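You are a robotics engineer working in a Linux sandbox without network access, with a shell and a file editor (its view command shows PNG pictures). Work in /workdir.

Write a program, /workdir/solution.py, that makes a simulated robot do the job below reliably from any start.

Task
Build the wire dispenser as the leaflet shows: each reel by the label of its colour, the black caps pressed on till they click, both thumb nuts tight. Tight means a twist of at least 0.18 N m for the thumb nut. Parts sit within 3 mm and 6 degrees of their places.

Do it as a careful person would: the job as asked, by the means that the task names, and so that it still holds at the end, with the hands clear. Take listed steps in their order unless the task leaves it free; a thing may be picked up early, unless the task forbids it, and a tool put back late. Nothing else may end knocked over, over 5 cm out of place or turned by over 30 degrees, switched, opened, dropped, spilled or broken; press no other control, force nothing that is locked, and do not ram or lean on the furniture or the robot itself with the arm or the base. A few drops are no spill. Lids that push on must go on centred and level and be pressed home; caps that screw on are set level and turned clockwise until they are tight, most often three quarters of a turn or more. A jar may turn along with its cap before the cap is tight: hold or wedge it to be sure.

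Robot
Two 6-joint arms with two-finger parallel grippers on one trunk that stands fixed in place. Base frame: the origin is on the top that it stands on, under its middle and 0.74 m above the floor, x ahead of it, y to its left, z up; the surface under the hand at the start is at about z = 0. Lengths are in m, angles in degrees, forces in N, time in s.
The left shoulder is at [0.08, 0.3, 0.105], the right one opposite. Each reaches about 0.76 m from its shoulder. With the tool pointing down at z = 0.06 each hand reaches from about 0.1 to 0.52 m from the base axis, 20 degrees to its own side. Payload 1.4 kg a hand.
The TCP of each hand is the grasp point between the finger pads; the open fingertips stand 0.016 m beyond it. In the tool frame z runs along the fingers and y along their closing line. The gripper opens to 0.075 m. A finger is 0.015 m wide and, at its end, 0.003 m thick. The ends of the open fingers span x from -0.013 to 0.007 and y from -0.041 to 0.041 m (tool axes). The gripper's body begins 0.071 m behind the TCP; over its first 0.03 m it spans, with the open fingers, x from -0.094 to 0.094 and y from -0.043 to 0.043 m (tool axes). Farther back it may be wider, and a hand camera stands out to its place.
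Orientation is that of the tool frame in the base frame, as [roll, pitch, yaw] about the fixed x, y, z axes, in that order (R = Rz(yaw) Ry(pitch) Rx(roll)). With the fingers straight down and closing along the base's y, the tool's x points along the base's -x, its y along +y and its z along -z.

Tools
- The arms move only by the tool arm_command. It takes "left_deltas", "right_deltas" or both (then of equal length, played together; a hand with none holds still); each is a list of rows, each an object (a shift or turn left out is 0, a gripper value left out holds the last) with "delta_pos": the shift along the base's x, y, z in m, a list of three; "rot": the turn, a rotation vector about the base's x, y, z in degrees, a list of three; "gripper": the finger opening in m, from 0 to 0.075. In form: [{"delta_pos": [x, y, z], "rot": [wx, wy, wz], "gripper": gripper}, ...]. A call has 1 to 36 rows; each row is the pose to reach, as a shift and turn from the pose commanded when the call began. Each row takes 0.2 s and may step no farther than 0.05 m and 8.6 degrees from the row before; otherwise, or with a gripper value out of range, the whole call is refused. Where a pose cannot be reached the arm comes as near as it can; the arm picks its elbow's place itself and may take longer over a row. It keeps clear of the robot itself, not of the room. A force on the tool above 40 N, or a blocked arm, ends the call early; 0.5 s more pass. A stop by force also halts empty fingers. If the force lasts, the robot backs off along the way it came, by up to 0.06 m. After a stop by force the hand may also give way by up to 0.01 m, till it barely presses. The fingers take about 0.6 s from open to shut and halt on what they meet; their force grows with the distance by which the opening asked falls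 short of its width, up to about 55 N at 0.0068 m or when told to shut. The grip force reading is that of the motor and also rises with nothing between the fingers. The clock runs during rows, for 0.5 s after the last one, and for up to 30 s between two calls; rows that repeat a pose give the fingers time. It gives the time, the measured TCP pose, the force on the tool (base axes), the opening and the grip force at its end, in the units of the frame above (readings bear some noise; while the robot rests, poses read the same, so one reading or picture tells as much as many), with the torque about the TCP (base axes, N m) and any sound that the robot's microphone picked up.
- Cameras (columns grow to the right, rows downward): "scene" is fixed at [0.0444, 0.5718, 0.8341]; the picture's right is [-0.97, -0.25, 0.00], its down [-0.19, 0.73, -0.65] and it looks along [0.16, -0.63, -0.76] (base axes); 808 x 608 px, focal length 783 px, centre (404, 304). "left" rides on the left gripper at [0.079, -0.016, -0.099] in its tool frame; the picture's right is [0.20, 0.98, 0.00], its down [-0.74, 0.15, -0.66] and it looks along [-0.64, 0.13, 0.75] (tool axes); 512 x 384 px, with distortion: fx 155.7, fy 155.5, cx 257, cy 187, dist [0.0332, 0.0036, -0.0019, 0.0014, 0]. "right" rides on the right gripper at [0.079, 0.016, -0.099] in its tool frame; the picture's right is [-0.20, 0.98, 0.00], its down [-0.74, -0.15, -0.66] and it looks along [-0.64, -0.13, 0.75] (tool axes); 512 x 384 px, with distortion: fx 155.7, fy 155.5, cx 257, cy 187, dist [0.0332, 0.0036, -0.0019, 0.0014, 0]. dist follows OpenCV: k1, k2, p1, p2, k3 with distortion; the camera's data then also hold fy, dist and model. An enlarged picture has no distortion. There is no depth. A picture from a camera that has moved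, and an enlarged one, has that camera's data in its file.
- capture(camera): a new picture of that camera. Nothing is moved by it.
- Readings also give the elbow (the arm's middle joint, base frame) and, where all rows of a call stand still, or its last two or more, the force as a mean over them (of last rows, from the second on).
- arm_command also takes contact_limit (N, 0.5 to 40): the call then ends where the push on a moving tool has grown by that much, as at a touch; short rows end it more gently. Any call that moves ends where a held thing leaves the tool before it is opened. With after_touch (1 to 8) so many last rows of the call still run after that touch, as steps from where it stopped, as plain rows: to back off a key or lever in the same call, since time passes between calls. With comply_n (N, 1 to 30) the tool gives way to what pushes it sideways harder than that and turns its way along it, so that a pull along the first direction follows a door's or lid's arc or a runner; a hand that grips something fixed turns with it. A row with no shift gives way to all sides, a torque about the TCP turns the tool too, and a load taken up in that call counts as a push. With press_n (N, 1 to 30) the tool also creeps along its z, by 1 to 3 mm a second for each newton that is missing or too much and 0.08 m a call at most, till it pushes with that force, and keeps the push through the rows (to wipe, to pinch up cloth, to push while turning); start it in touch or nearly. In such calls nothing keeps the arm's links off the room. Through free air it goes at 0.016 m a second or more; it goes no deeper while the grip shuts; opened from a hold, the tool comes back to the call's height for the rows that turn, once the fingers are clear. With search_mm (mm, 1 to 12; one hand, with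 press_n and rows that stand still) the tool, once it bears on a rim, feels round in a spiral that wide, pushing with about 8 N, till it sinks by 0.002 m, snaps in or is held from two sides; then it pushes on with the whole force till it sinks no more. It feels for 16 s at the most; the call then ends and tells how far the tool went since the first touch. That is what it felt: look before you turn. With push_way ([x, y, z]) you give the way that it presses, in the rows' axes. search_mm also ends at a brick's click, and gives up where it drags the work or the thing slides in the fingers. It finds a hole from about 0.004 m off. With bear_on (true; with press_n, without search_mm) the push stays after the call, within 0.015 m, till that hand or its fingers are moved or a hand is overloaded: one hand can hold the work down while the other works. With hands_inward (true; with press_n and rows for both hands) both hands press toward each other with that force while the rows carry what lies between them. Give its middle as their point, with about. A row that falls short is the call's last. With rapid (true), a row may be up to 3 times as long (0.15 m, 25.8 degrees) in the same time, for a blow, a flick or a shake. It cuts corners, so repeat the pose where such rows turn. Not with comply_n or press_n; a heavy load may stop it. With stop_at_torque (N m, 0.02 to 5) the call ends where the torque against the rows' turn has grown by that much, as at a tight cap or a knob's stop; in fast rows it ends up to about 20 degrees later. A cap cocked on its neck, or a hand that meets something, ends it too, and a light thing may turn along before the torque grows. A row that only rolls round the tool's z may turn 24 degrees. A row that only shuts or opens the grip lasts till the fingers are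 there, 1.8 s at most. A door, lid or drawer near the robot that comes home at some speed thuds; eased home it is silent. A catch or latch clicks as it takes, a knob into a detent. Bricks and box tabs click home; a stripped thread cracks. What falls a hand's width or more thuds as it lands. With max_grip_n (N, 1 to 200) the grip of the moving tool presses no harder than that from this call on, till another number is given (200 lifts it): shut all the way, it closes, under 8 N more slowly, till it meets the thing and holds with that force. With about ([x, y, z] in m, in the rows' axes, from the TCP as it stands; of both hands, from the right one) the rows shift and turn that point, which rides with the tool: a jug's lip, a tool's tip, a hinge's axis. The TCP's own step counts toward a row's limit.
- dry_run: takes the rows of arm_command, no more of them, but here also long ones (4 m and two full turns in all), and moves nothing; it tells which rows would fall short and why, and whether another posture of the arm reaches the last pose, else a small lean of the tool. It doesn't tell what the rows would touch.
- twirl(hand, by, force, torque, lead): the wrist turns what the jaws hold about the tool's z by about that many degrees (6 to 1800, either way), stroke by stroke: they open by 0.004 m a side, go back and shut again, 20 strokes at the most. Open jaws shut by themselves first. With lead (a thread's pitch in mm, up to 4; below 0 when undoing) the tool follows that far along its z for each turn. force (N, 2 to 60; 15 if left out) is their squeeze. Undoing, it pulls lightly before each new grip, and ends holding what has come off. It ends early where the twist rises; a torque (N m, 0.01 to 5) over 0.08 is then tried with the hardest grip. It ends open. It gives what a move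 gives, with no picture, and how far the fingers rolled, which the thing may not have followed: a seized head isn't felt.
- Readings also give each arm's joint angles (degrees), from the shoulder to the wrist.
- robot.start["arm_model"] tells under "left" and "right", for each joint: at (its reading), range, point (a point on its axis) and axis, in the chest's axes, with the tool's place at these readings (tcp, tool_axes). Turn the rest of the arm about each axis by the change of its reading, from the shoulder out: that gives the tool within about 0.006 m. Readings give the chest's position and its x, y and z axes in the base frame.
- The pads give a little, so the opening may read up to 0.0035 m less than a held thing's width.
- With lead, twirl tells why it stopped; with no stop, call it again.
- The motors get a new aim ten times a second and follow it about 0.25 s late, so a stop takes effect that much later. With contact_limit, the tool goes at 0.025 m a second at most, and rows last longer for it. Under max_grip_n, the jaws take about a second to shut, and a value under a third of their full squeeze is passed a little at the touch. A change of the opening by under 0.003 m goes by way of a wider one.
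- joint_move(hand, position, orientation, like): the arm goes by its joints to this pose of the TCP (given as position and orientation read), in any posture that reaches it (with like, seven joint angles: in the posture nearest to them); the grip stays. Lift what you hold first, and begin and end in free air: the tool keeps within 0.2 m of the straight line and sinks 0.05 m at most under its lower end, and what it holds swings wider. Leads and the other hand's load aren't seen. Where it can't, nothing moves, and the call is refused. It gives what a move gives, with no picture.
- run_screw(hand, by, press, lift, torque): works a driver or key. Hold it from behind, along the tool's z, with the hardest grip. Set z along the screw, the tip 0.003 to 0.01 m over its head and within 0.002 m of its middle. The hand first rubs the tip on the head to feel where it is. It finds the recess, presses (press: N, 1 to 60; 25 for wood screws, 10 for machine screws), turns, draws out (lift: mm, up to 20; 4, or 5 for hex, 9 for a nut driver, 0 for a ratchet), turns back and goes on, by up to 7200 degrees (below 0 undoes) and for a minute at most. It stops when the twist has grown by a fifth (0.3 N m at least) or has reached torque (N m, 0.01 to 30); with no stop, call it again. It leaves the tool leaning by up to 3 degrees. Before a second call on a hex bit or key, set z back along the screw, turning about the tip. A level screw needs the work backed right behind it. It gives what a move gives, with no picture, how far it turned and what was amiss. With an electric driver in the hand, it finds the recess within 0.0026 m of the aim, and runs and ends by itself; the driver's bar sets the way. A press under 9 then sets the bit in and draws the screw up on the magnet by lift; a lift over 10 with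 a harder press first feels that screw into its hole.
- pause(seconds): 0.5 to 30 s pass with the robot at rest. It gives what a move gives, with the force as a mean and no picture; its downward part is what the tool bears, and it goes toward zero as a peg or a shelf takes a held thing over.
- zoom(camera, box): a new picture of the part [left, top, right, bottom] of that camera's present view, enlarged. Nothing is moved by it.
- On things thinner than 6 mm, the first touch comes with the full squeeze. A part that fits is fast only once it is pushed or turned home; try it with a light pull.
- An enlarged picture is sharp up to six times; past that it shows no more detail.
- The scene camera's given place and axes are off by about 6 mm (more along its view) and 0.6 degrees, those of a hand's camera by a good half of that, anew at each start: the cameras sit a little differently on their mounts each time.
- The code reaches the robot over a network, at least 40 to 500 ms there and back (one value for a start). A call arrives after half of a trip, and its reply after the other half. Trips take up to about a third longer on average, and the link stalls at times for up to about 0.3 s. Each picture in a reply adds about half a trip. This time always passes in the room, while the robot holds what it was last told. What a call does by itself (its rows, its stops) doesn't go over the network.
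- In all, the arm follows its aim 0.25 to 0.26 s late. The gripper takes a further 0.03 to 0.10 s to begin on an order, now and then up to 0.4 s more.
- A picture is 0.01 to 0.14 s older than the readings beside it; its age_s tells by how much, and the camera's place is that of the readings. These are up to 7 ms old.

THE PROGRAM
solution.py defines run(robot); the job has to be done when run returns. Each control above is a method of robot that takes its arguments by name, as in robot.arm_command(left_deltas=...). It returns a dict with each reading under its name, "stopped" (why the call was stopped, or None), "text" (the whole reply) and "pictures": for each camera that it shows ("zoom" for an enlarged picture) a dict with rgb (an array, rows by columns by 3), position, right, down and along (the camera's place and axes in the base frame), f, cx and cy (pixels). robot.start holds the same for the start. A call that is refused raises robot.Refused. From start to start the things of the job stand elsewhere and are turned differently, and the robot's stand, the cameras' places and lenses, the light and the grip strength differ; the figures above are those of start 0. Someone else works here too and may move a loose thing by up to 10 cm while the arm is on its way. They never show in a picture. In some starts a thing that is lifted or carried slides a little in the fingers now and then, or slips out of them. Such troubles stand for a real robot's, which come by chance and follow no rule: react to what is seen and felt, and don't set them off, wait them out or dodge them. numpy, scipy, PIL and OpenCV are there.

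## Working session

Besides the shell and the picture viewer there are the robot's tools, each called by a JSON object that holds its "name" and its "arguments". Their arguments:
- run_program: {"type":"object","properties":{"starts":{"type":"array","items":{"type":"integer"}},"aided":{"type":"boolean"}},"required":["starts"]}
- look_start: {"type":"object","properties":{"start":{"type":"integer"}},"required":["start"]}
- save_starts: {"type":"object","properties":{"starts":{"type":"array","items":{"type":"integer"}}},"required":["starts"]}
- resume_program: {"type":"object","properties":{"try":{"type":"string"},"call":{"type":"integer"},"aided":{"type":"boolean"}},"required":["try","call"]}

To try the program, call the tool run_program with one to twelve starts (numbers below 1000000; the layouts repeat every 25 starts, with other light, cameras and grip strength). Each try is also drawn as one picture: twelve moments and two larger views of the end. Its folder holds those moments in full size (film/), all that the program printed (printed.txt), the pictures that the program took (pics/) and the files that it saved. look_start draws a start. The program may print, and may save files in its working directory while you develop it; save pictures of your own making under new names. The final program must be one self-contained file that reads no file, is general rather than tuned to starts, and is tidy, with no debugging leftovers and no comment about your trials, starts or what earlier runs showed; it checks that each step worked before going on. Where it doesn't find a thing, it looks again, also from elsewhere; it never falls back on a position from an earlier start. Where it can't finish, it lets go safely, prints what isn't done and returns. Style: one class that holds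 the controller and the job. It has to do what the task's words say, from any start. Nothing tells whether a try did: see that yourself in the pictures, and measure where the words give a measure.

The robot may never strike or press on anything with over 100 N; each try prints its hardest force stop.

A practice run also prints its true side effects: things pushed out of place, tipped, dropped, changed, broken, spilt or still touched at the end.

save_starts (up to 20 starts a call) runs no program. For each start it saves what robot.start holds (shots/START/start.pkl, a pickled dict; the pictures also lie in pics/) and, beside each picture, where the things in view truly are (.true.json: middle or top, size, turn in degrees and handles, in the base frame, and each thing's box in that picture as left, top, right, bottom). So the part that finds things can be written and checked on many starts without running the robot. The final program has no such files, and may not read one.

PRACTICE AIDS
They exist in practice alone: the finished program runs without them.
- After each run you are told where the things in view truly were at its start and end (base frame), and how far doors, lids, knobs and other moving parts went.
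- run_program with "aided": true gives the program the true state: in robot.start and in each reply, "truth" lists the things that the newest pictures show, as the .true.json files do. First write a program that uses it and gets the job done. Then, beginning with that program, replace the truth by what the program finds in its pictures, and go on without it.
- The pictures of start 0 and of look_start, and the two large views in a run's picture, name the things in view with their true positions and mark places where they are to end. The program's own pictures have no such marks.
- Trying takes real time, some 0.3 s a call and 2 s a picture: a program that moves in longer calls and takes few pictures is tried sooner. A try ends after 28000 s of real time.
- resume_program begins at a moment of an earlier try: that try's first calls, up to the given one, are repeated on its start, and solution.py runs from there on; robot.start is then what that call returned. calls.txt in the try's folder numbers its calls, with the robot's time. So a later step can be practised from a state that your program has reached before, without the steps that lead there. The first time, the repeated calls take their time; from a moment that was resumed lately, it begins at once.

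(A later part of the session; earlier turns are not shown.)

{"name": "run_program", "arguments": {"starts": [57,58,59,60,61,62,63,64,65,66,67,68], "aided": true}}

```text
start 57: the program ran to its end; ended at 2122 s after 786 calls; force stops 0; side effects: none; picture: runs/022_start57/film.png
truly, at the start (base frame, m): felt washer middle [0.191, -0.225, 0.004], turned 109.0 degrees; blue wire reel middle [0.372, 0.11, 0.015], turned 57.0 degrees; nylon roller middle [0.152, -0.346, 0.007], turned -174.0 degrees; felt washer middle [0.176, -0.107, 0.004], turned 60.0 degrees; green wire reel middle [0.632, 0.131, 0.015], turned -122.0 degrees; nylon roller middle [0.235, -0.52, 0.007], turned -159.0 degrees; felt washer middle [0.418, 0.005, 0.004], turned -138.0 degrees; red wire reel middle [0.23, 0.157, 0.015], turned 32.0 degrees; nylon roller middle [0.372, -0.52, 0.007], turned -55.0 degrees; roller guard middle [0.464, -0.426, 0.015], turned -97.0 degrees; spindle cap middle [0.269, -0.359, 0.008], turned 101.0 degrees; spindle cap middle [0.383, -0.407, 0.008], turned 54.0 degrees; spindle cap middle [0.371, -0.351, 0.008], turned -117.0 degrees; thumb nut middle [0.292, -0.445, 0.007], turned 42.0 degrees; thumb nut middle [0.38, -0.47, 0.007], turned 158.0 degrees; yellow jig peg middle [0.405, 0.291, 0.027], turned 90.0 degrees
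truly, at the end (base frame, m): felt washer middle [0.422, -0.18, 0.022], turned 118.0 degrees; blue wire reel middle [0.422, -0.095, 0.041], turned -58.0 degrees; nylon roller middle [0.152, -0.346, 0.007], turned -174.0 degrees; green wire reel middle [0.166, -0.067, 0.027], turned -133.0 degrees; nylon roller middle [0.235, -0.52, 0.007], turned -159.0 degrees; felt washer middle [0.422, -0.265, 0.022], turned 0.0 degrees; red wire reel middle [0.23, 0.157, 0.015], turned 32.0 degrees; nylon roller middle [0.372, -0.52, 0.007], turned -55.0 degrees; roller guard middle [0.464, -0.426, 0.015], turned -97.0 degrees; spindle cap middle [0.269, -0.359, 0.008], turned 101.0 degrees; spindle cap middle [0.383, -0.407, 0.008], turned 54.0 degrees; spindle cap middle [0.371, -0.351, 0.008], turned -117.0 degrees; thumb nut middle [0.292, -0.445, 0.007], turned 42.0 degrees; thumb nut middle [0.38, -0.47, 0.007], turned 158.0 degrees; teal t-shirt middle [0.212, -0.839, 0.022]
e | hardest press of base, trunk or arm so far: 31 N
[773]     down [ 1.   0.5 -0.3]
  #774 t=2089.0 arm_command: None | hardest press of base, trunk or arm so far: 31 N
[774] take 139 6 0.0501 [0.9, 1.0, 3.8]
  #775 t=2091.3 arm_command: None | hardest press of base, trunk or arm so far: 31 N
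[775] aside -0.5 [ 0.17  -0.062  0.   ] 140
  #776 t=2095.4 arm_command: None | hardest press of base, trunk or arm so far: 31 N
[777] held 0.98 0 [-0.3  0.1 37. ] [ 0.1  0.1 -0.6] 0.5
  #778 t=2097.6 arm_command: None | hardest press of base, trunk or arm so far: 31 N
  #779 t=2099.7 arm_command: None | hardest press of base, trunk or arm so far: 31 N
  #780 t=2100.8 arm_command: None | hardest press of base, trunk or arm so far: 31 N
  #781 t=2103.3 arm_command: None | hardest press of base, trunk or arm so far: 31 N
  #782 t=2107.3 arm_command: None | hardest press of base, trunk or arm so far: 31 N
[783] loose green reel 0.13 [165.8 -59.1   0.8] [-3.4  2.7  0.8] up 140.2
  #784 t=2111.9 arm_command: None | hardest press of base, trunk or arm so far: 31 N
[784] FAILED green reel no green reel could be picked up
  #785 t=2119.8 arm_command: None | hardest press of base, trunk or arm so far: 31 N
  #786 t=2122.2 arm_command: None | hardest press of base, trunk or arm so far: 31 N
cpu 834
................................................................................................................................................................................................................................................................................................................................................................................................................................................................................................................................................................................................................................................................................................................................................................................................................................................................................................................................................................................................................................................................................................................................................................................................................................................

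start 58: the program ran to its end; ended at 1428 s after 492 calls; force stops 0; side effects: none; picture: runs/022_start58/film.png
truly, at the start (base frame, m): felt washer middle [0.23, 0.237, 0.004], turned -163.0 degrees; blue wire reel middle [0.346, 0.161, 0.015], turned 137.0 degrees; nylon roller middle [0.214, -0.181, 0.007], turned 136.0 degrees; felt washer middle [0.264, 0.102, 0.004], turned -26.0 degrees; green wire reel middle [0.488, 0.175, 0.015], turned 22.0 degrees; nylon roller middle [0.199, -0.243, 0.007], turned 178.0 degrees; felt washer middle [0.415, 0.314, 0.004], turned 11.0 degrees; red wire reel middle [0.132, 0.097, 0.015], turned -141.0 degrees; nylon roller middle [0.2, -0.011, 0.007], turned -30.0 degrees; roller guard middle [0.485, -0.352, 0.015], turned -100.0 degrees; spindle cap middle [0.168, -0.291, 0.008], turned 9.0 degrees; spindle cap middle [0.285, -0.238, 0.008], turned -25.0 degrees; spindle cap middle [0.353, -0.285, 0.008], turned 31.0 degrees; thumb nut middle [0.379, -0.333, 0.007], turned 130.0 degrees; yellow jig peg middle [0.405, 0.391, 0.027], turned 90.0 degrees; yellow jig peg middle [0.355, 0.391, 0.027], turned 90.0 degrees
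truly, at the end (base frame, m): felt washer middle [0.23, 0.237, 0.004], turned -163.0 degrees; blue wire reel middle [0.396, 0.221, 0.028], turned 157.0 degrees; nylon roller middle [0.327, 0.158, 0.007], turned -108.0 degrees; felt washer middle [0.264, 0.102, 0.004], turned -26.0 degrees; green wire reel middle [0.318, -0.397, 0.015], turned -29.0 degrees; nylon roller middle [0.199, -0.243, 0.007], turned 178.0 degrees; felt washer middle [0.415, 0.314, 0.004], turned 11.0 degrees; red wire reel middle [0.132, 0.097, 0.015], turned -141.0 degrees; nylon roller middle [0.2, -0.011, 0.007], turned -30.0 degrees; roller guard middle [0.485, -0.352, 0.015], turned -100.0 degrees; spindle cap middle [0.168, -0.291, 0.008], turned 9.0 degrees; spindle cap middle [0.285, -0.238, 0.008], turned -25.0 degrees; spindle cap middle [0.134, -0.043, 0.011], turned -152.0 degrees; thumb nut middle [0.153, -0.39, 0.007], turned 93.0 degrees; thumb nut middle [0.354, -0.272, 0.007], turned 133.0 degrees; teal t-shirt middle [0.212, -0.739, 0.022]
tle [ 0.1 -1.1  0.1]
[441]     settle [ 0.   0.4 -0.1]
[442]     down [0.3 0.3 0.8]
[443] take 39 6 0.0248 [1.5, 0.7, 4.4]
[444] aside -0.25 [ 0.224 -0.17   0.   ] 113
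[446] held 0.99 0 [-2.4  0.7 18.5] [-0.8  0.7 -0.2] 2.0
[452] loose thumb nut 0.93 [ 222.7 -168.4   -0. ] [-0.5  1.2 -0. ] inverted 113.4
[453]     settle [1.  0.1 0.7]
[454]     settle [-0.9 -0.3  0.5]
[455]     down [ 0.3  0.5 -0.4]
[456] take 113 -35 0.0249 [-0.7, -3.3, 1.1]
[458] held 0.96 0 [-7.6  0.1 19.4] [-0.4  0.1  1.2] 1.2
[465] loose thumb nut 0.92 [ 218.7 -168.4   -0. ] [-2.6 -1.4 -0. ] pitch 90 113.8
[466]     settle [ 0.3 -0.  -0.4]
[467]     down [ 0.4 -0.1  1. ]
[468] take 113 -35 0.0252 [0.5, 1.5, 1.4]
[470] held 0.89 0 [-9.7 -0.  23.2] [ 1.5 -0.   0.2] 1.7
[475] pick thumb nut [ 0.221 -0.164  0.   ] right 40 6 0.0 direct
[478] loose thumb nut 0.82 [ 223.9 -160.7    0.1] [0.4 0.3 0.1] up -0.0
[480] loose thumb nut 0.96 [ 223.4 -161.2    1.8] [-0.6 -0.5  1.7] up -0.0
[481]     settle [-0.3  0.1  0.4]
[482]     down [0.2 0.8 0.5]
[483] take 40 6 0.025 [0.6, 2.0, 4.3]
[485] held 0.95 0 [ 0.6  0.3 19.6] [ 0.1  0.3 -0. ] 0.0
[485] RECOVERED thumb nut [([-218, -308, -11], 0), ([-149, -73, 23], 1)]
[485] aside -0.49 [ 0.35  -0.278  0.   ] 4
[487] held 0.96 0 [ 0.8  0.4 19.3] [ 0.2  0.2 -0.3] 0.0
cpu 521
................................................................................................................................................................................................................................................................................................................................................................................................................................................................................................................................................................................................................................................................................................................................................................................................................................................................................................................................................................................................................................................................................................................................................................................................................................................

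start 59: the program ran to its end; ended at 1457 s after 508 calls; force stops 0; side effects: none; picture: runs/022_start59/film.png
truly, at the start (base frame, m): felt washer middle [0.466, 0.1, 0.004], turned -96.0 degrees; blue wire reel middle [0.361, 0.189, 0.015], turned 45.0 degrees; nylon roller middle [0.374, -0.531, 0.007], turned 167.0 degrees; felt washer middle [0.171, -0.071, 0.004], turned 22.0 degrees; green wire reel middle [0.424, 0.024, 0.015], turned 148.0 degrees; nylon roller middle [0.193, -0.25, 0.007], turned 44.0 degrees; felt washer middle [0.663, 0.084, 0.004], turned 167.0 degrees; red wire reel middle [0.153, 0.107, 0.015], turned -45.0 degrees; nylon roller middle [0.241, -0.233, 0.007], turned -24.0 degrees; roller guard middle [0.47, -0.427, 0.015], turned -96.0 degrees; spindle cap middle [0.283, -0.354, 0.008], turned 99.0 degrees; spindle cap middle [0.237, -0.343, 0.008], turned 164.0 degrees; spindle cap middle [0.335, -0.347, 0.008], turned 68.0 degrees; thumb nut middle [0.315, -0.474, 0.007], turned 170.0 degrees; thumb nut middle [0.229, -0.503, 0.007], turned -4.0 degrees; yellow jig peg middle [0.405, 0.291, 0.027], turned 90.0 degrees
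truly, at the end (base frame, m): felt washer middle [0.466, 0.1, 0.004], turned -96.0 degrees; blue wire reel middle [0.361, 0.189, 0.015], turned 45.0 degrees; nylon roller middle [0.374, -0.531, 0.007], turned 167.0 degrees; felt washer middle [0.171, -0.071, 0.004], turned 22.0 degrees; green wire reel middle [0.154, -0.524, 0.015], turned 141.0 degrees; nylon roller middle [0.193, -0.25, 0.007], turned 44.0 degrees; felt washer middle [0.663, 0.084, 0.004], turned 167.0 degrees; red wire reel middle [0.153, 0.107, 0.015], turned -45.0 degrees; nylon roller middle [0.229, 0.019, 0.007], turned -137.0 degrees; roller guard middle [0.47, -0.427, 0.015], turned -96.0 degrees; spindle cap middle [0.283, -0.354, 0.008], turned 99.0 degrees; spindle cap middle [0.237, -0.343, 0.008], turned 164.0 degrees; spindle cap middle [0.349, -0.409, 0.008], turned 131.0 degrees; thumb nut middle [0.315, -0.474, 0.007], turned 170.0 degrees; thumb nut middle [0.157, 0.018, 0.007], turned -141.0 degrees; teal t-shirt middle [0.212, -0.839, 0.022]
]
[469] take 66 6 0.0245 [-1.6, -5.1, -0.4]
  #470 t=1350.1 arm_command: stopped in row 7 (right hand): | stopped in row 7 (right hand): the held thing left the tool; the commanded pose is now the measured one
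[470] LOST thumb nut
[489] survey 
   felt washer: 1.00@0.164,-0.079 1.00@0.462,0.085 1.00@0.658,0.064 
   blue reel:  
   green reel: 0.85@0.136,-0.532 
   red reel: 1.00@0.150,0.098 
   black cap: 0.99@0.223,-0.353 0.97@0.270,-0.366 0.97@0.333,-0.423 0.61@0.349,-0.528 0.57@0.072,-0.208 
   nylon roller: 1.00@0.181,-0.260 1.00@0.224,0.008 1.00@0.356,-0.545 0.60@0.537,0.451 0.59@0.157,-0.075 0.59@0.455,0.088 0.58@0.534,0.294 0.57@0.516,-0.385 0.57@0.535,0.010 
   guard: 0.74@0.453,-0.442 
   thumb nut: 0.99@0.299,-0.485 0.98@0.225,0.065
[489] pick thumb nut [0.225 0.065 0.   ] right 66 6 0.0 direct
[493] loose thumb nut 0.94 [226.4  66.4   6.5] [-2.3 -3.9  6.5] up -0.0
[495] loose thumb nut 0.98 [225.7  65.8   6.6] [-0.7 -0.6  0.1] up -0.0
[496]     settle [ 0.6  0.1 -0.3]
[497]     down [ 0.2  0.7 -0.7]
[498] take 66 6 0.024 [-2.4, -5.3, 0.2]
[500] held 0.91 0 [-0.7  0.1 18.3] [-1.2  0.1 -0.2] 0.4
[500] RECOVERED thumb nut [([-43, -282, -11], 0), ([-142, 266, 25], 0)]
[500] aside -0.51 [0.152 0.01  0.   ] 74
[502] held 0.93 0 [-0.5  0.2 18. ] [ 0.2  0.1 -0.3] 0.1
cpu 406
................................................................................................................................................................................................................................................................................................................................................................................................................................................................................................................................................................................................................................................................................................................................................................................................................................................................................................................................................................................................................................................................................................................................................................................................................................................

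start 60: the program ran to its end; ended at 1706 s after 531 calls; force stops 0; side effects: none; picture: runs/022_start60/film.png
truly, at the start (base frame, m): felt washer middle [0.177, 0.007, 0.004], turned -91.0 degrees; blue wire reel middle [0.412, 0.19, 0.015], turned -47.0 degrees; nylon roller middle [0.357, -0.324, 0.007], turned 123.0 degrees; felt washer middle [0.472, 0.296, 0.004], turned 23.0 degrees; green wire reel middle [0.589, 0.244, 0.015], turned 174.0 degrees; nylon roller middle [0.257, -0.425, 0.007], turned 36.0 degrees; felt washer middle [0.212, 0.081, 0.004], turned 67.0 degrees; red wire reel middle [0.293, 0.231, 0.015], turned -113.0 degrees; nylon roller middle [0.582, -0.41, 0.007], turned 145.0 degrees; roller guard middle [0.444, -0.343, 0.015], turned -93.0 degrees; spindle cap middle [0.25, -0.243, 0.008], turned 11.0 degrees; spindle cap middle [0.328, -0.258, 0.008], turned -104.0 degrees; spindle cap middle [0.399, -0.228, 0.008], turned 66.0 degrees; thumb nut middle [0.151, -0.399, 0.007], turned -85.0 degrees; thumb nut middle [0.294, -0.322, 0.007], turned 102.0 degrees; yellow jig peg middle [0.405, 0.391, 0.027], turned 90.0 degrees
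truly, at the end (base frame, m): 
  guard: 0.90@0.441,-0.352 
   thumb nut: 0.99@0.285,-0.325 0.99@0.141,-0.399 0.60@0.194,0.023
[483] pick blue reel [ 0.195  0.011 -0.013] right 38 18 0.06 direct
[487] loose blue reel 0.9 [191.7  11.1   0.9] [-0.4 -0.3  0.5] pitch 90 38.4
[489] loose blue reel 0.89 [191.7  10.9   0.8] [-0.  -0.2 -0.1] pitch 90 38.3
[490]     settle [-0.  -0.8 -0.2]
[491]     down [0.1 0.5 0.8]
[492] take 38 18 0.0458 [0.5, 1.9, 3.6]
[493] aside -0.5 [0.188 0.01  0.   ] 143
[495] held 0.93 0 [ 7.1 -0.1 36.1] [ 0.7 -0.1 -2. ] 1.1
[501] loose blue reel 0.19 [181.   15.4  -0. ] [-6.5  5.1 -0. ] up 142.6
[502] pick blue reel [0.187 0.01  0.   ] left -37 18 0.06 direct
[508] loose blue reel 0.87 [189.6   8.   -0.3] [-0.6  0.3  0.6] pitch 90 142.5
[510] loose blue reel 0.85 [190.1   8.1  -0.6] [ 0.6  0.2 -0.4] pitch 90 142.7
[511]     settle [-0.1  0.1 -0.3]
[512]     down [-0.5  0.4  0.4]
[513] take -37 18 0.0458 [0.8, 0.5, -0.3]
[514] aside -0.51 [0.188 0.01  0.   ] -141
[516] held 0.98 0 [ 6.7 -0.3 35.6] [ 1.4 -0.3 -2.4] 0.9
[522] loose blue reel 0.16 [196.4  15.3  -0. ] [ 8.2  5.3 -0. ] up -141.2
[523] pick blue reel [ 0.188  0.01  -0.   ] right 39 18 0.06 direct
[529] loose blue reel 0.2 [184.8   6.   -7.2] [-1.9 -0.8 -7.2] inverted 0.0
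[529] FAILED blue reel no loose blue reel was found
cpu 687
................................................................................................................................................................................................................................................................................................................................................................................................................................................................................................................................................................................................................................................................................................................................................................................................................................................................................................................................................................................................................................................................................................................................................................................................................................................

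start 61: the program ran to its end; ended at 1645 s after 596 calls; force stops 1, the hardest at 40 N; side effects: none; picture: runs/022_start61/film.png
truly, at the start (base frame, m): felt washer middle [0.213, 0.023, 0.004], turned -127.0 degrees; blue wire reel middle [0.398, 0.275, 0.015], turned -46.0 degrees; nylon roller middle [0.333, -0.301, 0.007], turned 177.0 degrees; felt washer middle [0.318, 0.106, 0.004], turned -155.0 degrees; green wire reel middle [0.552, 0.248, 0.015], turned 57.0 degrees; nylon roller middle [0.226, -0.236, 0.007], turned -101.0 degrees; felt washer middle [0.427, 0.155, 0.004], turned -163.0 degrees; red wire reel middle [0.296, 0.188, 0.015], turned 14.0 degrees; nylon roller middle [0.163, -0.076, 0.007], turned 149.0 degrees; roller guard middle [0.485, -0.346, 0.015], turned -118.0 degrees; spindle cap middle [0.213, -0.128, 0.008], turned 67.0 degrees; spindle cap middle [0.234, -0.182, 0.008], turned 175.0 degrees; spindle cap middle [0.278, -0.29, 0.008], turned -147.0 degrees; thumb nut middle [0.38, -0.406, 0.007], turned 154.0 degrees; yellow jig peg middle [0.405, 0.391, 0.027], turned 90.0 degrees; yellow jig peg middle [0.355, 0.391, 0.027], turned 90.0 degrees
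truly, at the end (base frame, m): 
,-0.179 0.57@0.080,0.385 
   nylon roller: 1.00@0.232,-0.234 1.00@0.193,0.055 1.00@0.340,-0.298 0.58@0.522,-0.077 0.57@0.521,-0.015 0.57@0.522,0.002 0.56@0.522,-0.227 0.56@0.521,0.172 0.56@0.699,0.417 
   guard: 0.95@0.492,-0.340 
   thumb nut: 1.00@0.389,-0.401 0.57@0.152,0.064
[546] DROPPED thumb nut [0.116 0.008 0.   ]
[546] TRUTH []
[561] survey 
   felt washer: 1.00@0.214,0.024 1.00@0.317,0.110 1.00@0.426,0.160 
   blue reel:  
   green reel:  
   red reel: 0.96@0.295,0.192 
   black cap: 1.00@0.285,-0.287 0.99@0.239,-0.179 0.57@0.080,0.386 
   nylon roller: 1.00@0.232,-0.234 1.00@0.193,0.055 1.00@0.340,-0.298 0.58@0.522,-0.077 0.58@0.522,0.001 0.56@0.522,-0.227 0.56@0.521,0.172 0.56@0.699,0.417 
   guard: 0.95@0.492,-0.340 
   thumb nut: 1.00@0.389,-0.401 0.57@0.152,0.064
[596] survey 
   felt washer: 1.00@0.214,0.024 1.00@0.317,0.110 1.00@0.426,0.160 
   blue reel:  
   green reel:  
   red reel: 0.95@0.295,0.192 
   black cap: 1.00@0.285,-0.287 0.98@0.239,-0.179 0.57@0.080,0.386 
   nylon roller: 1.00@0.232,-0.234 1.00@0.193,0.055 1.00@0.340,-0.297 0.58@0.522,-0.077 0.57@0.522,0.002 0.56@0.522,-0.227 0.56@0.521,0.172 0.56@0.699,0.417 
   guard: 0.95@0.492,-0.340 
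   thumb nut: 1.00@0.389,-0.401 0.58@0.152,0.064
[596] FAILED thumb nut no loose thumb nut was found
cpu 606
................................................................................................................................................................................................................................................................................................................................................................................................................................................................................................................................................................................................................................................................................................................................................................................................................................................................................................................................................................................................................................................................................................................................................................................................................................................

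start 62: the program ran to its end; ended at 1465 s after 517 calls; force stops 3, the hardest at 60 N; side effects: none; picture: runs/022_start62/film.png
truly, at the start (base frame, m): felt washer middle [0.229, -0.126, 0.004], turned -164.0 degrees; blue wire reel middle [0.349, 0.161, 0.015], turned 130.0 degrees; nylon roller middle [0.281, -0.354, 0.007], turned -131.0 degrees; felt washer middle [0.209, 0.026, 0.004], turned 163.0 degrees; green wire reel middle [0.426, 0.33, 0.015], turned 157.0 degrees; nylon roller middle [0.278, -0.308, 0.007], turned -91.0 degrees; felt washer middle [0.614, 0.238, 0.004], turned -131.0 degrees; red wire reel middle [0.245, 0.18, 0.015], turned -41.0 degrees; nylon roller middle [0.468, -0.198, 0.007], turned 86.0 degrees; roller guard middle [0.47, -0.307, 0.015], turned -92.0 degrees; spindle cap middle [0.25, -0.182, 0.008], turned 125.0 degrees; spindle cap middle [0.347, -0.219, 0.008], turned 9.0 degrees; spindle cap middle [0.363, -0.264, 0.008], turned 89.0 degrees; thumb nut middle [0.341, -0.328, 0.007], turned -36.0 degrees; thumb nut middle [0.384, -0.389, 0.007], turned 138.0 degrees; wooden rest middle [0.47, -0.307, 0.006], turned -92.0 degrees
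truly, at the end (base frame, m): felt washer middle [0.229, -0.126, 0.004], turned -164.0 degrees; blue wire reel middle [0.272, 0.338, 0.027], turned 20.0 degrees; nylon roller middle [0.281, -0.354, 0.007], turned -131.0 degrees; felt washer middle [0.209, 0.026, 0.004], turned 163.0 degrees; green wire reel middle [0.336, 0.347, 0.027], turned 176.0 degrees; nylon roller middle [0.278, -0.308, 0.007], turned -91.0 degrees; felt washer middle [0.614, 0.238, 0.004], turned -131.0 degrees; red wire reel middle [0.245, 0.18, 0.015], turned -41.0 degrees; nylon roller middle [0.158, -0.042, 0.007], turned -178.0 degrees; roller guard middle [0.47, -0.307, 0.015], turned -92.0 degrees; spindle cap middle [0.336, 0.189, 0.008], turned 175.0 degrees; spindle cap middle [0.347, -0.219, 0.008], turned 9.0 degrees; spindle cap middle [0.363, -0.264, 0.008], turned 89.0 degrees; thumb nut middle [0.341, -0.328, 0.007], turned -36.0 degrees; thumb nut middle [0.384, -0.389, 0.007], turned 138.0 degrees; teal t-shirt middle [0.212, -0.689, 0.022]
ould meet the robot's body; short by 0.004 m and 1.0 degrees)
[496] survey 
   felt washer: 1.00@0.226,-0.126 1.00@0.206,0.026 1.00@0.610,0.239 
   blue reel:  
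   green reel:  
   red reel: 1.00@0.242,0.180 
   black cap: 1.00@0.333,0.189 0.99@0.345,-0.219 0.96@0.360,-0.264 0.56@0.594,0.234 
   nylon roller: 1.00@0.278,-0.354 1.00@0.276,-0.309 1.00@0.155,-0.101 0.59@0.531,0.170 0.58@0.531,-0.023 0.56@0.531,-0.229 0.56@0.699,0.457 0.56@0.531,0.118 
   guard: 0.92@0.474,-0.311 
   thumb nut: 1.00@0.382,-0.389 0.99@0.339,-0.327 0.62@0.261,0.339
[497] DROPPED nylon roller [ 0.15  -0.097  0.   ]
[497] TRUTH [([-91, -324, -11], 0), ([-94, -278, -11], 0), ([-215, -70, -11], 0)]
[497] pick nylon roller [ 0.155 -0.101  0.   ] left -77 6 0.0 direct
[501] loose nylon roller 0.89 [ 151.2 -101.5    3.2] [-0.8  2.5  3.2] up -0.0
[503] loose nylon roller 0.92 [ 151.4 -101.2    3.8] [0.3 0.3 0.6] up -0.0
[504]     settle [-0.6 -1.   0.6]
[505]     settle [0.7 0.2 0.1]
[506]     down [-0.4 -0.1  0.4]
[507] take -77 6 0.0227 [0.2, -1.9, 2.6]
[509] held 1.0 0 [-2.5 -0.2 17.2] [-0.4 -0.2 -1.6] 1.4
[509] RECOVERED nylon roller [([-91, -324, -11], 0), ([-94, -278, -11], 0), ([-214, -71, 24], 1)]
[509] aside -0.52 [ 0.152 -0.044  0.   ] -75
[511] held 1.0 0 [-2.6 -0.2 17.3] [-0.  0.  0.] 0.1
cpu 523
................................................................................................................................................................................................................................................................................................................................................................................................................................................................................................................................................................................................................................................................................................................................................................................................................................................................................................................................................................................................................................................................................................................................................................................................................................................

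start 63: the program ran to its end; ended at 1969 s after 656 calls; force stops 0; side effects: none; picture: runs/022_start63/film.png
truly, at the start (base frame, m): felt washer middle [0.134, 0.224, 0.004], turned 71.0 degrees; blue wire reel middle [0.351, 0.242, 0.015], turned -113.0 degrees; nylon roller middle [0.176, 0.025, 0.007], turned 73.0 degrees; felt washer middle [0.202, 0.152, 0.004], turned 131.0 degrees; green wire reel middle [0.595, 0.253, 0.015], turned -171.0 degrees; nylon roller middle [0.234, -0.139, 0.007], turned 70.0 degrees; felt washer middle [0.45, 0.267, 0.004], turned -163.0 degrees; red wire reel middle [0.281, 0.357, 0.015], turned 125.0 degrees; nylon roller middle [0.2, -0.086, 0.007], turned 29.0 degrees; roller guard middle [0.43, -0.258, 0.015], turned -98.0 degrees; spindle cap middle [0.249, -0.247, 0.008], turned -174.0 degrees; spindle cap middle [0.318, -0.188, 0.008], turned 122.0 degrees; spindle cap middle [0.37, -0.173, 0.008], turned -112.0 degrees; thumb nut middle [0.211, -0.197, 0.007], turned -64.0 degrees; thumb nut middle [0.333, -0.306, 0.007], turned -134.0 degrees; wooden rest middle [0.43, -0.258, 0.006], turned -98.0 degrees
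truly, at the end (base frame, m): felt washer middle [0.423, -0.066, 0.022], turned 168.0 degrees; blue wire reel middle [0.197, -0.033, 0.027], turned -135.0 degrees; nylon roller middle [0.176, 0.025, 0.007], turned 73.0 degrees; felt washer middle [0.423, 0.104, 0.022], turned 129.0 degrees; green wire reel middle [0.487, 0.069, 0.026], turned 137.0 degrees; nylon roller middle [0.234, -0.139, 0.007], turned 70.0 degrees; felt washer middle [0.423, 0.02, 0.022], turned -113.0 degrees; red wire reel middle [0.281, 0.357, 0.015], turned 125.0 degrees; nylon roller middle [0.2, -0.086, 0.007], turned 29.0 degrees; roller guard middle [0.43, -0.258, 0.015], turned -98.0 degrees; spindle cap middle [0.249, -0.247, 0.008], turned -174.0 degrees; spindle cap middle [0.318, -0.188, 0.008], turned 122.0 degrees; spindle cap middle [0.37, -0.173, 0.008], turned -112.0 degrees; thumb nut middle [0.211, -0.197, 0.007], turned -64.0 degrees; thumb nut middle [0.333, -0.306, 0.007], turned -134.0 degrees; teal t-shirt middle [0.212, -0.639, 0.022]
 [-1.2 -9.1  0.1] up 0.3
[594] pick green reel [ 0.498  0.078 -0.002] left 0 18 0.45 direct
[597] loose green reel 0.84 [497.8  77.9  -1.4] [ 0.1 -0.2 -0.4] pitch 25 0.2
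[599] loose green reel 0.18 [496.6  67.7  -2. ] [ -1.1 -10.2  -0.6] up 0.2
[600] pick green reel [ 0.498  0.078 -0.001] left 0 18 0.75 direct
[639] survey 
   felt washer:  
   blue reel:  
   green reel:  
   red reel: 1.00@0.285,0.362 
   black cap: 1.00@0.263,-0.243 1.00@0.331,-0.182 1.00@0.383,-0.166 0.58@0.205,-0.024 
   nylon roller: 1.00@0.211,-0.083 1.00@0.247,-0.135 1.00@0.186,0.027 0.58@0.551,-0.012 0.56@0.539,-0.221 0.56@0.563,0.178 0.55@0.547,-0.069 0.55@0.425,0.111 
   guard: 0.90@0.450,-0.253 
   thumb nut: 1.00@0.350,-0.300 1.00@0.226,-0.194
[639] pick green reel [ 0.5    0.078 -0.009] left 1 18 0.14 direct
[643] loose green reel 0.85 [497.6  77.9  -1.5] [ 0.  -0.1 -0.6] pitch 25 0.3
[645] loose green reel 0.22 [497.1  69.5  -1.5] [-0.6 -8.4 -0. ] up 0.3
[646] pick green reel [ 0.498  0.078 -0.002] left 0 18 0.45 direct
[649] loose green reel 0.85 [496.3  77.   -0.1] [-1.  -0.3  0.7] pitch 27 -0.2
[651] loose green reel 0.25 [496.5  68.9  -1.4] [ 0.2 -8.1 -1.3] up -0.2
[652] pick green reel [ 0.496  0.077 -0.   ] left 0 18 0.74 direct
[654] FAILED green reel no loose green reel was found
cpu 1018
................................................................................................................................................................................................................................................................................................................................................................................................................................................................................................................................................................................................................................................................................................................................................................................................................................................................................................................................................................................................................................................................................................................................................................................................................................................

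start 64: the program ran to its end; ended at 1797 s after 689 calls; force stops 0; side effects: none; picture: runs/022_start64/film.png
truly, at the start (base frame, m): felt washer middle [0.219, 0.016, 0.004], turned 180.0 degrees; blue wire reel middle [0.365, 0.169, 0.015], turned -105.0 degrees; felt washer middle [0.149, -0.194, 0.004], turned 83.0 degrees; green wire reel middle [0.467, 0.111, 0.015], turned 56.0 degrees; nylon roller middle [0.203, -0.285, 0.007], turned -99.0 degrees; felt washer middle [0.325, 0.086, 0.004], turned -174.0 degrees; red wire reel middle [0.3, 0.26, 0.015], turned 5.0 degrees; nylon roller middle [0.263, -0.445, 0.007], turned -178.0 degrees; roller guard middle [0.474, -0.384, 0.015], turned -89.0 degrees; spindle cap middle [0.205, -0.22, 0.008], turned -124.0 degrees; spindle cap middle [0.256, -0.33, 0.008], turned 115.0 degrees; spindle cap middle [0.416, -0.32, 0.008], turned -112.0 degrees; thumb nut middle [0.207, -0.334, 0.007], turned 180.0 degrees; thumb nut middle [0.318, -0.376, 0.007], turned 38.0 degrees; yellow jig peg middle [0.405, 0.341, 0.027], turned 90.0 degrees; yellow jig peg middle [0.355, 0.341, 0.027], turned 90.0 degrees
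truly, at the end (base frame, m): felt washer middle [0.422, -0.215, 0.022], turned -48.0 degrees; blue wire reel middle [0.422, -0.045, 0.041], turned -151.0 degrees; nylon roller middle [0.549, -0.444, 0.007], turned -16.0 degrees; green wire reel middle [0.423, -0.13, 0.041], turned 108.0 degrees; nylon roller middle [0.203, -0.285, 0.007], turned -99.0 degrees; red wire reel middle [0.305, 0.274, 0.015], turned 8.0 degrees; nylon roller middle [0.263, -0.445, 0.007], turned -178.0 degrees; roller guard middle [0.474, -0.384, 0.015], turned -89.0 degrees; spindle cap middle [0.205, -0.22, 0.008], turned -124.0 degrees; spindle cap middle [0.256, -0.33, 0.008], turned 115.0 degrees; spindle cap middle [0.416, -0.32, 0.008], turned -112.0 degrees; thumb nut middle [0.207, -0.334, 0.007], turned 180.0 degrees; thumb nut middle [0.318, -0.376, 0.007], turned 38.0 degrees; teal t-shirt middle [0.212, -0.789, 0.022]; red jig peg middle [0.305, 0.389, 0.027], turned 90.0 degrees; peg holder middle [0.355, 0.755, 0.011], turned -90.0 degrees
.   ] right 40 6 0.0 direct
[660] loose green reel 1.0 [ 224.2 -155.2   -0.2] [ 0.  -0.3 -0.2] up 0.0
[662] loose green reel 0.99 [ 223.7 -154.8   -0.2] [-0.5  0.3 -0. ] up 0.0
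[663]     settle [ 1.6 -0.5  0.4]
[664]     settle [-0.5 -0.5  0.1]
[665]     down [ 0.3  0.4 -0.6]
[666] take 41 6 0.0544 [-2.9, -2.3, 0.1]
[668] held 0.95 0 [-1.8  0.1 16.4] [-0.1  0.1 -1.3] 0.2
[668] RECOVERED green reel [([-161, -27, 46], 1)]
[670] held 0.92 0 [-1.7  0.  16.4] [ 0.1 -0.  -0.1] 0.1
[672] sight right 200 38 [0.48 0.33 0.39 4.62 7.93 1.56] [ 1.  -0.7  0.5] [ 0.05 -0.01 -0.07]
[672] line [  2.1   1.7 -52.8] [0. 0. 0.] [0.5, 0.8, 0.2]
[673]     settle [1.  0.4 1.2]
[674]     settle [-0.5  0.4 -0.2]
[675]     settle [0.1 0.2 0.3]
[676] held 0.91 0 [-1.7  0.  16.4] [-0. -0.  0.] 0.1
[678] sight right 197 35 [0.41 0.28 0.39 4.22 7.67 1.47] [ 0.9 -0.7  0.2] [ 0.12  0.04 -0.07]
[678] line [ -0.1  -0.6 -44.4] [0. 0. 0.] [-0.7, 0.5, 0.2]
[680] held 0.9 0 [-1.6  0.1 16.5] [0.1 0.1 0.1] 0.3
[682] sight right 195 33 [0.1  0.14 0.3  2.61 5.63 1.33] [ 0.5 -0.1  0.2] [0.11 0.11 0.02]
[682] line [ 0.  -0.3  0.1] [0. 0. 0.] [-6.0, -1.6, 1.6]
[686] sight right 200 38 [0.32 0.24 0.36 3.93 6.93 1.43] [ 1.1 -1.1  1.2] [ 0.08  0.02 -0.08]
[687] seated green reel 0.94 [ 0.3  0.3 -0.2] [ 0.1 -0.5 -0. ]
cpu 703
................................................................................................................................................................................................................................................................................................................................................................................................................................................................................................................................................................................................................................................................................................................................................................................................................................................................................................................................................................................................................................................................................................................................................................................................................................................

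start 65: the program ran to its end; ended at 1603 s after 616 calls; force stops 0; side effects: none; picture: runs/022_start65/film.png
truly, at the start (base frame, m): felt washer middle [0.194, -0.111, 0.004], turned -123.0 degrees; blue wire reel middle [0.489, 0.122, 0.015], turned 110.0 degrees; nylon roller middle [0.379, -0.428, 0.007], turned -107.0 degrees; felt washer middle [0.368, -0.076, 0.004], turned 25.0 degrees; green wire reel middle [0.468, -0.031, 0.015], turned -164.0 degrees; nylon roller middle [0.342, -0.539, 0.007], turned -88.0 degrees; felt washer middle [0.346, 0.022, 0.004], turned -110.0 degrees; red wire reel middle [0.099, 0.01, 0.015], turned -50.0 degrees; nylon roller middle [0.121, -0.606, 0.007], turned -45.0 degrees; roller guard middle [0.481, -0.581, 0.015], turned -99.0 degrees; spindle cap middle [0.222, -0.445, 0.008], turned 68.0 degrees; spindle cap middle [0.193, -0.363, 0.008], turned -36.0 degrees; spindle cap middle [0.327, -0.488, 0.008], turned 65.0 degrees; thumb nut middle [0.152, -0.531, 0.007], turned 44.0 degrees; thumb nut middle [0.477, -0.459, 0.007], turned 33.0 degrees; red jig peg middle [0.405, 0.239, 0.027], turned 90.0 degrees
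truly, at the end (base frame, m): felt washer middle [0.422, -0.195, 0.022], turned -174.0 degrees; blue wire reel middle [0.231, 0.018, 0.015], turned -110.0 degrees; nylon roller middle [0.379, -0.428, 0.007], turned -107.0 degrees; felt washer middle [0.422, -0.365, 0.022], turned -168.0 degrees; green wire reel middle [0.468, -0.031, 0.015], turned -164.0 degrees; nylon roller middle [0.342, -0.539, 0.007], turned -88.0 degrees; felt washer middle [0.422, -0.28, 0.022], turned -95.0 degrees; red wire reel middle [0.099, 0.01, 0.015], turned -50.0 degrees; nylon roller middle [0.121, -0.606, 0.007], turned -45.0 degrees; roller guard middle [0.481, -0.581, 0.015], turned -99.0 degrees; spindle cap middle [0.222, -0.445, 0.008], turned 68.0 degrees; spindle cap middle [0.193, -0.363, 0.008], turned -36.0 degrees; spindle cap middle [0.327, -0.488, 0.008], turned 65.0 degrees; thumb nut middle [0.152, -0.531, 0.007], turned 44.0 degrees; thumb nut middle [0.477, -0.459, 0.007], turned 33.0 degrees; teal t-shirt middle [0.212, -0.939, 0.022]
 59 6 0.0538 [0.0, 1.8, 3.3]
[568] aside -0.48 [0.242 0.01  0.   ] 135
[570] held 0.92 0 [-0.9  0.6 16.3] [ 0.6  0.6 -1.5] 0.3
[576] loose blue reel 0.43 [244.7   9.8   1.1] [ 1.8 -0.6  1.1] inverted 134.6
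[577] pick blue reel [0.243 0.01  0.   ] right 60 6 0.0 direct
[580] loose blue reel 0.93 [245.4  12.    3.3] [-1.5 -2.4  3.3] inverted 0.0
[582] loose blue reel 0.93 [245.1  12.3   3.3] [-0.3  0.2  0.1] inverted 0.0
[583]     settle [-0.6 -0.5  0.1]
[584]     down [-0.1  0.3  0.1]
[585] take 59 6 0.054 [1.5, 3.1, 5.8]
[586] aside -0.48 [0.242 0.01  0.   ] 135
[588] held 0.89 0 [-2.2  0.6 16.5] [-0.3  0.6 -1.5] 0.4
[594] loose blue reel 0.42 [242.7   9.1   1. ] [ 1.6 -0.8  1. ] inverted 134.6
[595] pick blue reel [0.241 0.01  0.   ] right 60 6 0.0 direct
[598] loose blue reel 0.93 [243.5  11.4   3. ] [-1.7 -1.5  3. ] inverted 0.0
[600] loose blue reel 0.91 [243.1  11.5   3.2] [-0.3  0.   0.2] inverted 0.0
[601]     settle [-0.5  0.2 -1.1]
[602]     down [ 0.3 -1.5  1.5]
[603]     down [-0.2  0.1 -1.4]
[604] take 60 6 0.0541 [-3.3, -3.5, 0.0]
[605] aside -0.48 [0.242 0.01  0.   ] 135
[607] held 0.9 0 [-2.6  0.5 15.7] [-0.2  0.5 -0.9] 0.5
[613] loose blue reel 0.45 [242.7   9.5   1.1] [ 1.7 -1.   1.1] inverted 134.6
[614] FAILED blue reel no blue reel could be picked up
cpu 708
................................................................................................................................................................................................................................................................................................................................................................................................................................................................................................................................................................................................................................................................................................................................................................................................................................................................................................................................................................................................................................................................................................................................................................................................................................................

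start 66: the program ran to its end; ended at 1812 s after 615 calls; force stops 0; side effects: none; picture: runs/022_start66/film.png
truly, at the start (base frame, m): felt washer middle [0.338, 0.173, 0.004], turned -90.0 degrees; blue wire reel middle [0.323, 0.055, 0.015], turned -83.0 degrees; nylon roller middle [0.257, -0.323, 0.007], turned 148.0 degrees; felt washer middle [0.248, -0.011, 0.004], turned -43.0 degrees; green wire reel middle [0.586, 0.135, 0.015], turned -98.0 degrees; nylon roller middle [0.265, -0.443, 0.007], turned 28.0 degrees; felt washer middle [0.169, -0.058, 0.004], turned 79.0 degrees; red wire reel middle [0.18, 0.104, 0.015], turned -25.0 degrees; nylon roller middle [0.335, -0.471, 0.007], turned -77.0 degrees; roller guard middle [0.48, -0.439, 0.015], turned -83.0 degrees; spindle cap middle [0.187, -0.347, 0.008], turned 104.0 degrees; spindle cap middle [0.35, -0.418, 0.008], turned 24.0 degrees; spindle cap middle [0.374, -0.376, 0.008], turned -93.0 degrees; thumb nut middle [0.31, -0.552, 0.007], turned -58.0 degrees; thumb nut middle [0.29, -0.378, 0.007], turned 113.0 degrees; yellow jig peg middle [0.405, 0.291, 0.027], turned 90.0 degrees
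truly, at the end (base frame, m): 
 0.01  0.002] right 60 6 0.0 direct
[574] loose blue reel 0.94 [242.9  13.3   3.1] [-1.9 -2.4  3.1] inverted 0.0
[576] loose blue reel 0.91 [241.9  13.8   3.2] [-1.   0.5  0.1] inverted 0.0
[577]     settle [0.8 0.4 0.4]
[578]     down [-0.   0.1  1.3]
[579]     down [ 0.5  1.1 -1.3]
[580] take 60 6 0.0541 [-0.7, 0.6, 3.5]
[581] aside 0.29 [0.242 0.01  0.   ] -15
[583] held 0.88 0 [-0.6  0.7 16.7] [0.5 0.7 0.1] 0.4
[589] loose blue reel 0.9 [242.4   9.3   1.7] [-0.3  0.   1.7] inverted -15.4
[590]     settle [0.2 0.5 0.8]
[591]     down [-0.9 -0.6  5.8]
[591] take -15 -35 0.062 [4.7, 3.1, 12.8]
[592] pick blue reel [0.242 0.009 0.002] right 59 6 0.0 direct
[595] loose blue reel 0.92 [243.7  13.8   2.9] [-1.7 -1.6  2.9] inverted 0.0
[597] loose blue reel 0.93 [242.7  14.    3. ] [-0.9  0.2  0.1] inverted 0.0
[598]     settle [0.3 0.3 1.7]
[599]     down [-0.4  0.6 -0.5]
[600] take 60 6 0.0532 [-0.1, 0.3, 1.5]
[601] aside 0.29 [0.242 0.01  0.   ] -15
[603] held 0.9 0 [-2.2  0.8 16. ] [-0.3  0.8 -1.4] 0.5
[609] loose blue reel 0.9 [241.6   8.6   1.7] [ 0.  -1.3  1.7] inverted -15.4
[610]     settle [-0.8 -0.7 -0.7]
[611]     settle [0.5 0.8 1.3]
[612]     down [-1.2 -0.7  5.5]
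[612] take -15 -35 0.0621 [3.9, 5.0, 14.3]
[613] FAILED blue reel no blue reel could be picked up
cpu 624
................................................................................................................................................................................................................................................................................................................................................................................................................................................................................................................................................................................................................................................................................................................................................................................................................................................................................................................................................................................................................................................................................................................................................................................................................................................

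start 67: the program ran to its end; ended at 1494 s after 567 calls; force stops 0; side effects: none; picture: runs/022_start67/film.png
truly, at the start (base frame, m): felt washer middle [0.275, -0.37, 0.004], turned -24.0 degrees; blue wire reel middle [0.211, 0.16, 0.015], turned -72.0 degrees; nylon roller middle [0.47, -0.342, 0.007], turned -13.0 degrees; felt washer middle [0.221, -0.015, 0.004], turned -1.0 degrees; green wire reel middle [0.472, 0.149, 0.015], turned -134.0 degrees; nylon roller middle [0.491, -0.078, 0.007], turned 19.0 degrees; felt washer middle [0.409, 0.041, 0.004], turned -102.0 degrees; red wire reel middle [0.299, 0.133, 0.015], turned -161.0 degrees; nylon roller middle [0.195, -0.404, 0.007], turned 164.0 degrees; roller guard middle [0.461, -0.465, 0.015], turned -87.0 degrees; spindle cap middle [0.288, -0.424, 0.008], turned -161.0 degrees; spindle cap middle [0.36, -0.379, 0.008], turned 68.0 degrees; spindle cap middle [0.406, -0.346, 0.008], turned 131.0 degrees; thumb nut middle [0.354, -0.479, 0.007], turned -132.0 degrees; thumb nut middle [0.217, -0.322, 0.007], turned -114.0 degrees; yellow jig peg middle [0.405, 0.291, 0.027], turned 90.0 degrees
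truly, at the end (base frame, m): 
8 0.0541 [1.7, 4.3, 4.3]
[521] aside -0.16 [0.242 0.064 0.   ] -27
[523] held 0.61 0 [ 0.5  0.  17.6] [0.5 0.  0.7] 4.4
[529] loose red reel 0.45 [244.   65.3   1.1] [2.  0.9 1.1] up -26.6
[547] survey 
   felt washer: 1.00@0.275,-0.371 1.00@0.221,-0.017 1.00@0.409,0.040 
   blue reel: 0.99@0.149,0.044 
   green reel: 1.00@0.206,-0.116 
   red reel: 1.00@0.242,0.066 
   black cap: 1.00@0.288,-0.426 1.00@0.133,-0.047 0.98@0.406,-0.348 0.57@0.083,0.203 
   nylon roller: 1.00@0.352,-0.386 1.00@0.471,-0.343 1.00@0.492,-0.080 0.62@0.700,0.303 0.59@0.534,-0.400 0.56@0.532,0.000 0.56@0.404,0.036 0.55@0.533,0.304 0.55@0.221,-0.019 
   guard: 0.96@0.462,-0.466 
   thumb nut: 1.00@0.217,-0.323 0.99@0.295,0.011
[548] DROPPED red reel [0.246 0.063 0.   ]
[548] TRUTH []
[548] pick red reel [0.242 0.066 0.   ] right 64 6 0.0 direct
[552] loose red reel 1.0 [245.5  67.1   3. ] [-1.5 -0.9  3. ] up 0.0
[554] loose red reel 1.0 [245.8  67.    3. ] [ 0.3 -0.1 -0. ] up 0.0
[555]     settle [-0.3 -0.9 -1.1]
[556]     settle [0.4 1.5 0.2]
[557]     down [-0.3 -0.3  0.5]
[558] take 63 6 0.0534 [-2.0, -3.3, 0.3]
[560] held 0.81 0 [-3.3  0.1 16.9] [-0.9  0.1 -2.1] 0.3
[560] RECOVERED red reel []
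[560] aside -0.37 [ 0.368 -0.476  0.   ] -30
[562] held 0.66 0 [-3.3  0.  16.7] [ 0.  -0.1 -0.1] 0.4
cpu 517
................................................................................................................................................................................................................................................................................................................................................................................................................................................................................................................................................................................................................................................................................................................................................................................................................................................................................................................................................................................................................................................................................................................................................................................................................................................

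start 68: the program ran to its end; ended at 1487 s after 582 calls; force stops 0; side effects: none; picture: runs/022_start68/film.png
truly, at the start (base frame, m): felt washer middle [0.234, -0.342, 0.004], turned 20.0 degrees; blue wire reel middle [0.304, 0.044, 0.015], turned 5.0 degrees; nylon roller middle [0.339, -0.401, 0.007], turned -122.0 degrees; felt washer middle [0.125, -0.106, 0.004], turned -25.0 degrees; green wire reel middle [0.451, -0.002, 0.015], turned -149.0 degrees; nylon roller middle [0.283, -0.43, 0.007], turned 142.0 degrees; felt washer middle [0.218, -0.096, 0.004], turned -99.0 degrees; red wire reel middle [0.151, 0.066, 0.015], turned -113.0 degrees; nylon roller middle [0.207, -0.166, 0.007], turned -50.0 degrees; roller guard middle [0.47, -0.456, 0.015], turned -90.0 degrees; spindle cap middle [0.29, -0.366, 0.008], turned -23.0 degrees; spindle cap middle [0.401, -0.344, 0.008], turned -169.0 degrees; thumb nut middle [0.216, -0.489, 0.007], turned -156.0 degrees; thumb nut middle [0.369, -0.53, 0.007], turned 132.0 degrees; yellow jig peg middle [0.405, 0.291, 0.027], turned 90.0 degrees; red jig peg middle [0.405, 0.339, 0.027], turned 90.0 degrees
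truly, at the end (base frame, m): felt washer middle [0.234, -0.342, 0.004], turned 20.0 degrees; blue wire reel middle [0.194, -0.031, 0.027], turned -103.0 degrees; nylon roller middle [0.339, -0.401, 0.007], turned -122.0 degrees; felt washer middle [0.125, -0.106, 0.004], turned -25.0 degrees; green wire reel middle [0.129, -0.022, 0.015], turned -35.0 degrees; nylon roller middle [0.283, -0.43, 0.007], turned 142.0 degrees; felt washer middle [0.218, -0.096, 0.004], turned -99.0 degrees; red wire reel middle [0.232, -0.455, 0.028], turned 123.0 degrees; nylon roller middle [0.3, -0.507, 0.007], turned -42.0 degrees; roller guard middle [0.47, -0.456, 0.015], turned -90.0 degrees; spindle cap middle [0.185, -0.283, 0.008], turned -23.0 degrees; spindle cap middle [0.238, 0.015, 0.008], turned 143.0 degrees; spindle cap middle [0.401, -0.344, 0.008], turned -169.0 degrees; thumb nut middle [0.228, -0.509, 0.007], turned -175.0 degrees; thumb nut middle [0.369, -0.53, 0.007], turned 132.0 degrees; teal t-shirt middle [0.212, -0.839, 0.022]
cap: 1.00@0.241,0.009 1.00@0.401,-0.352 1.00@0.185,-0.289 0.57@0.087,0.201 
   nylon roller: 1.00@0.299,-0.513 1.00@0.282,-0.436 1.00@0.339,-0.407 0.57@0.534,-0.387 0.56@0.536,0.012 
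   guard: 0.96@0.468,-0.463 
   thumb nut: 1.00@0.227,-0.515 1.00@0.367,-0.537 0.65@0.202,-0.046
[535] DROPPED red reel [ 0.233 -0.456  0.   ]
[535] TRUTH [([-141, -269, 10], 90)]
[550] survey 
   felt washer: 1.00@0.234,-0.348 1.00@0.126,-0.111 1.00@0.220,-0.102 
   blue reel:  
   green reel: 0.94@0.131,-0.027 
   red reel:  
   black cap: 1.00@0.241,0.009 1.00@0.401,-0.352 1.00@0.185,-0.289 0.57@0.087,0.201 
   nylon roller: 1.00@0.299,-0.513 1.00@0.282,-0.436 1.00@0.339,-0.407 0.57@0.533,-0.388 0.56@0.536,0.012 
   guard: 0.96@0.468,-0.463 
   thumb nut: 1.00@0.227,-0.515 1.00@0.367,-0.537 0.65@0.202,-0.046
[582] survey 
   felt washer: 1.00@0.234,-0.348 1.00@0.126,-0.111 1.00@0.220,-0.102 
   blue reel:  
   green reel: 0.94@0.131,-0.027 
   red reel:  
   black cap: 1.00@0.241,0.009 1.00@0.401,-0.352 1.00@0.185,-0.289 0.57@0.087,0.201 
   nylon roller: 1.00@0.299,-0.513 1.00@0.282,-0.436 1.00@0.339,-0.407 0.58@0.533,-0.388 0.56@0.535,0.012 
   guard: 0.96@0.468,-0.463 
   thumb nut: 1.00@0.227,-0.515 1.00@0.367,-0.537 0.65@0.202,-0.046
[582] FAILED red reel no loose red reel was found
cpu 634
................................................................................................................................................................................................................................................................................................................................................................................................................................................................................................................................................................................................................................................................................................................................................................................................................................................................................................................................................................................................................................................................................................................................................................................................................................................
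```

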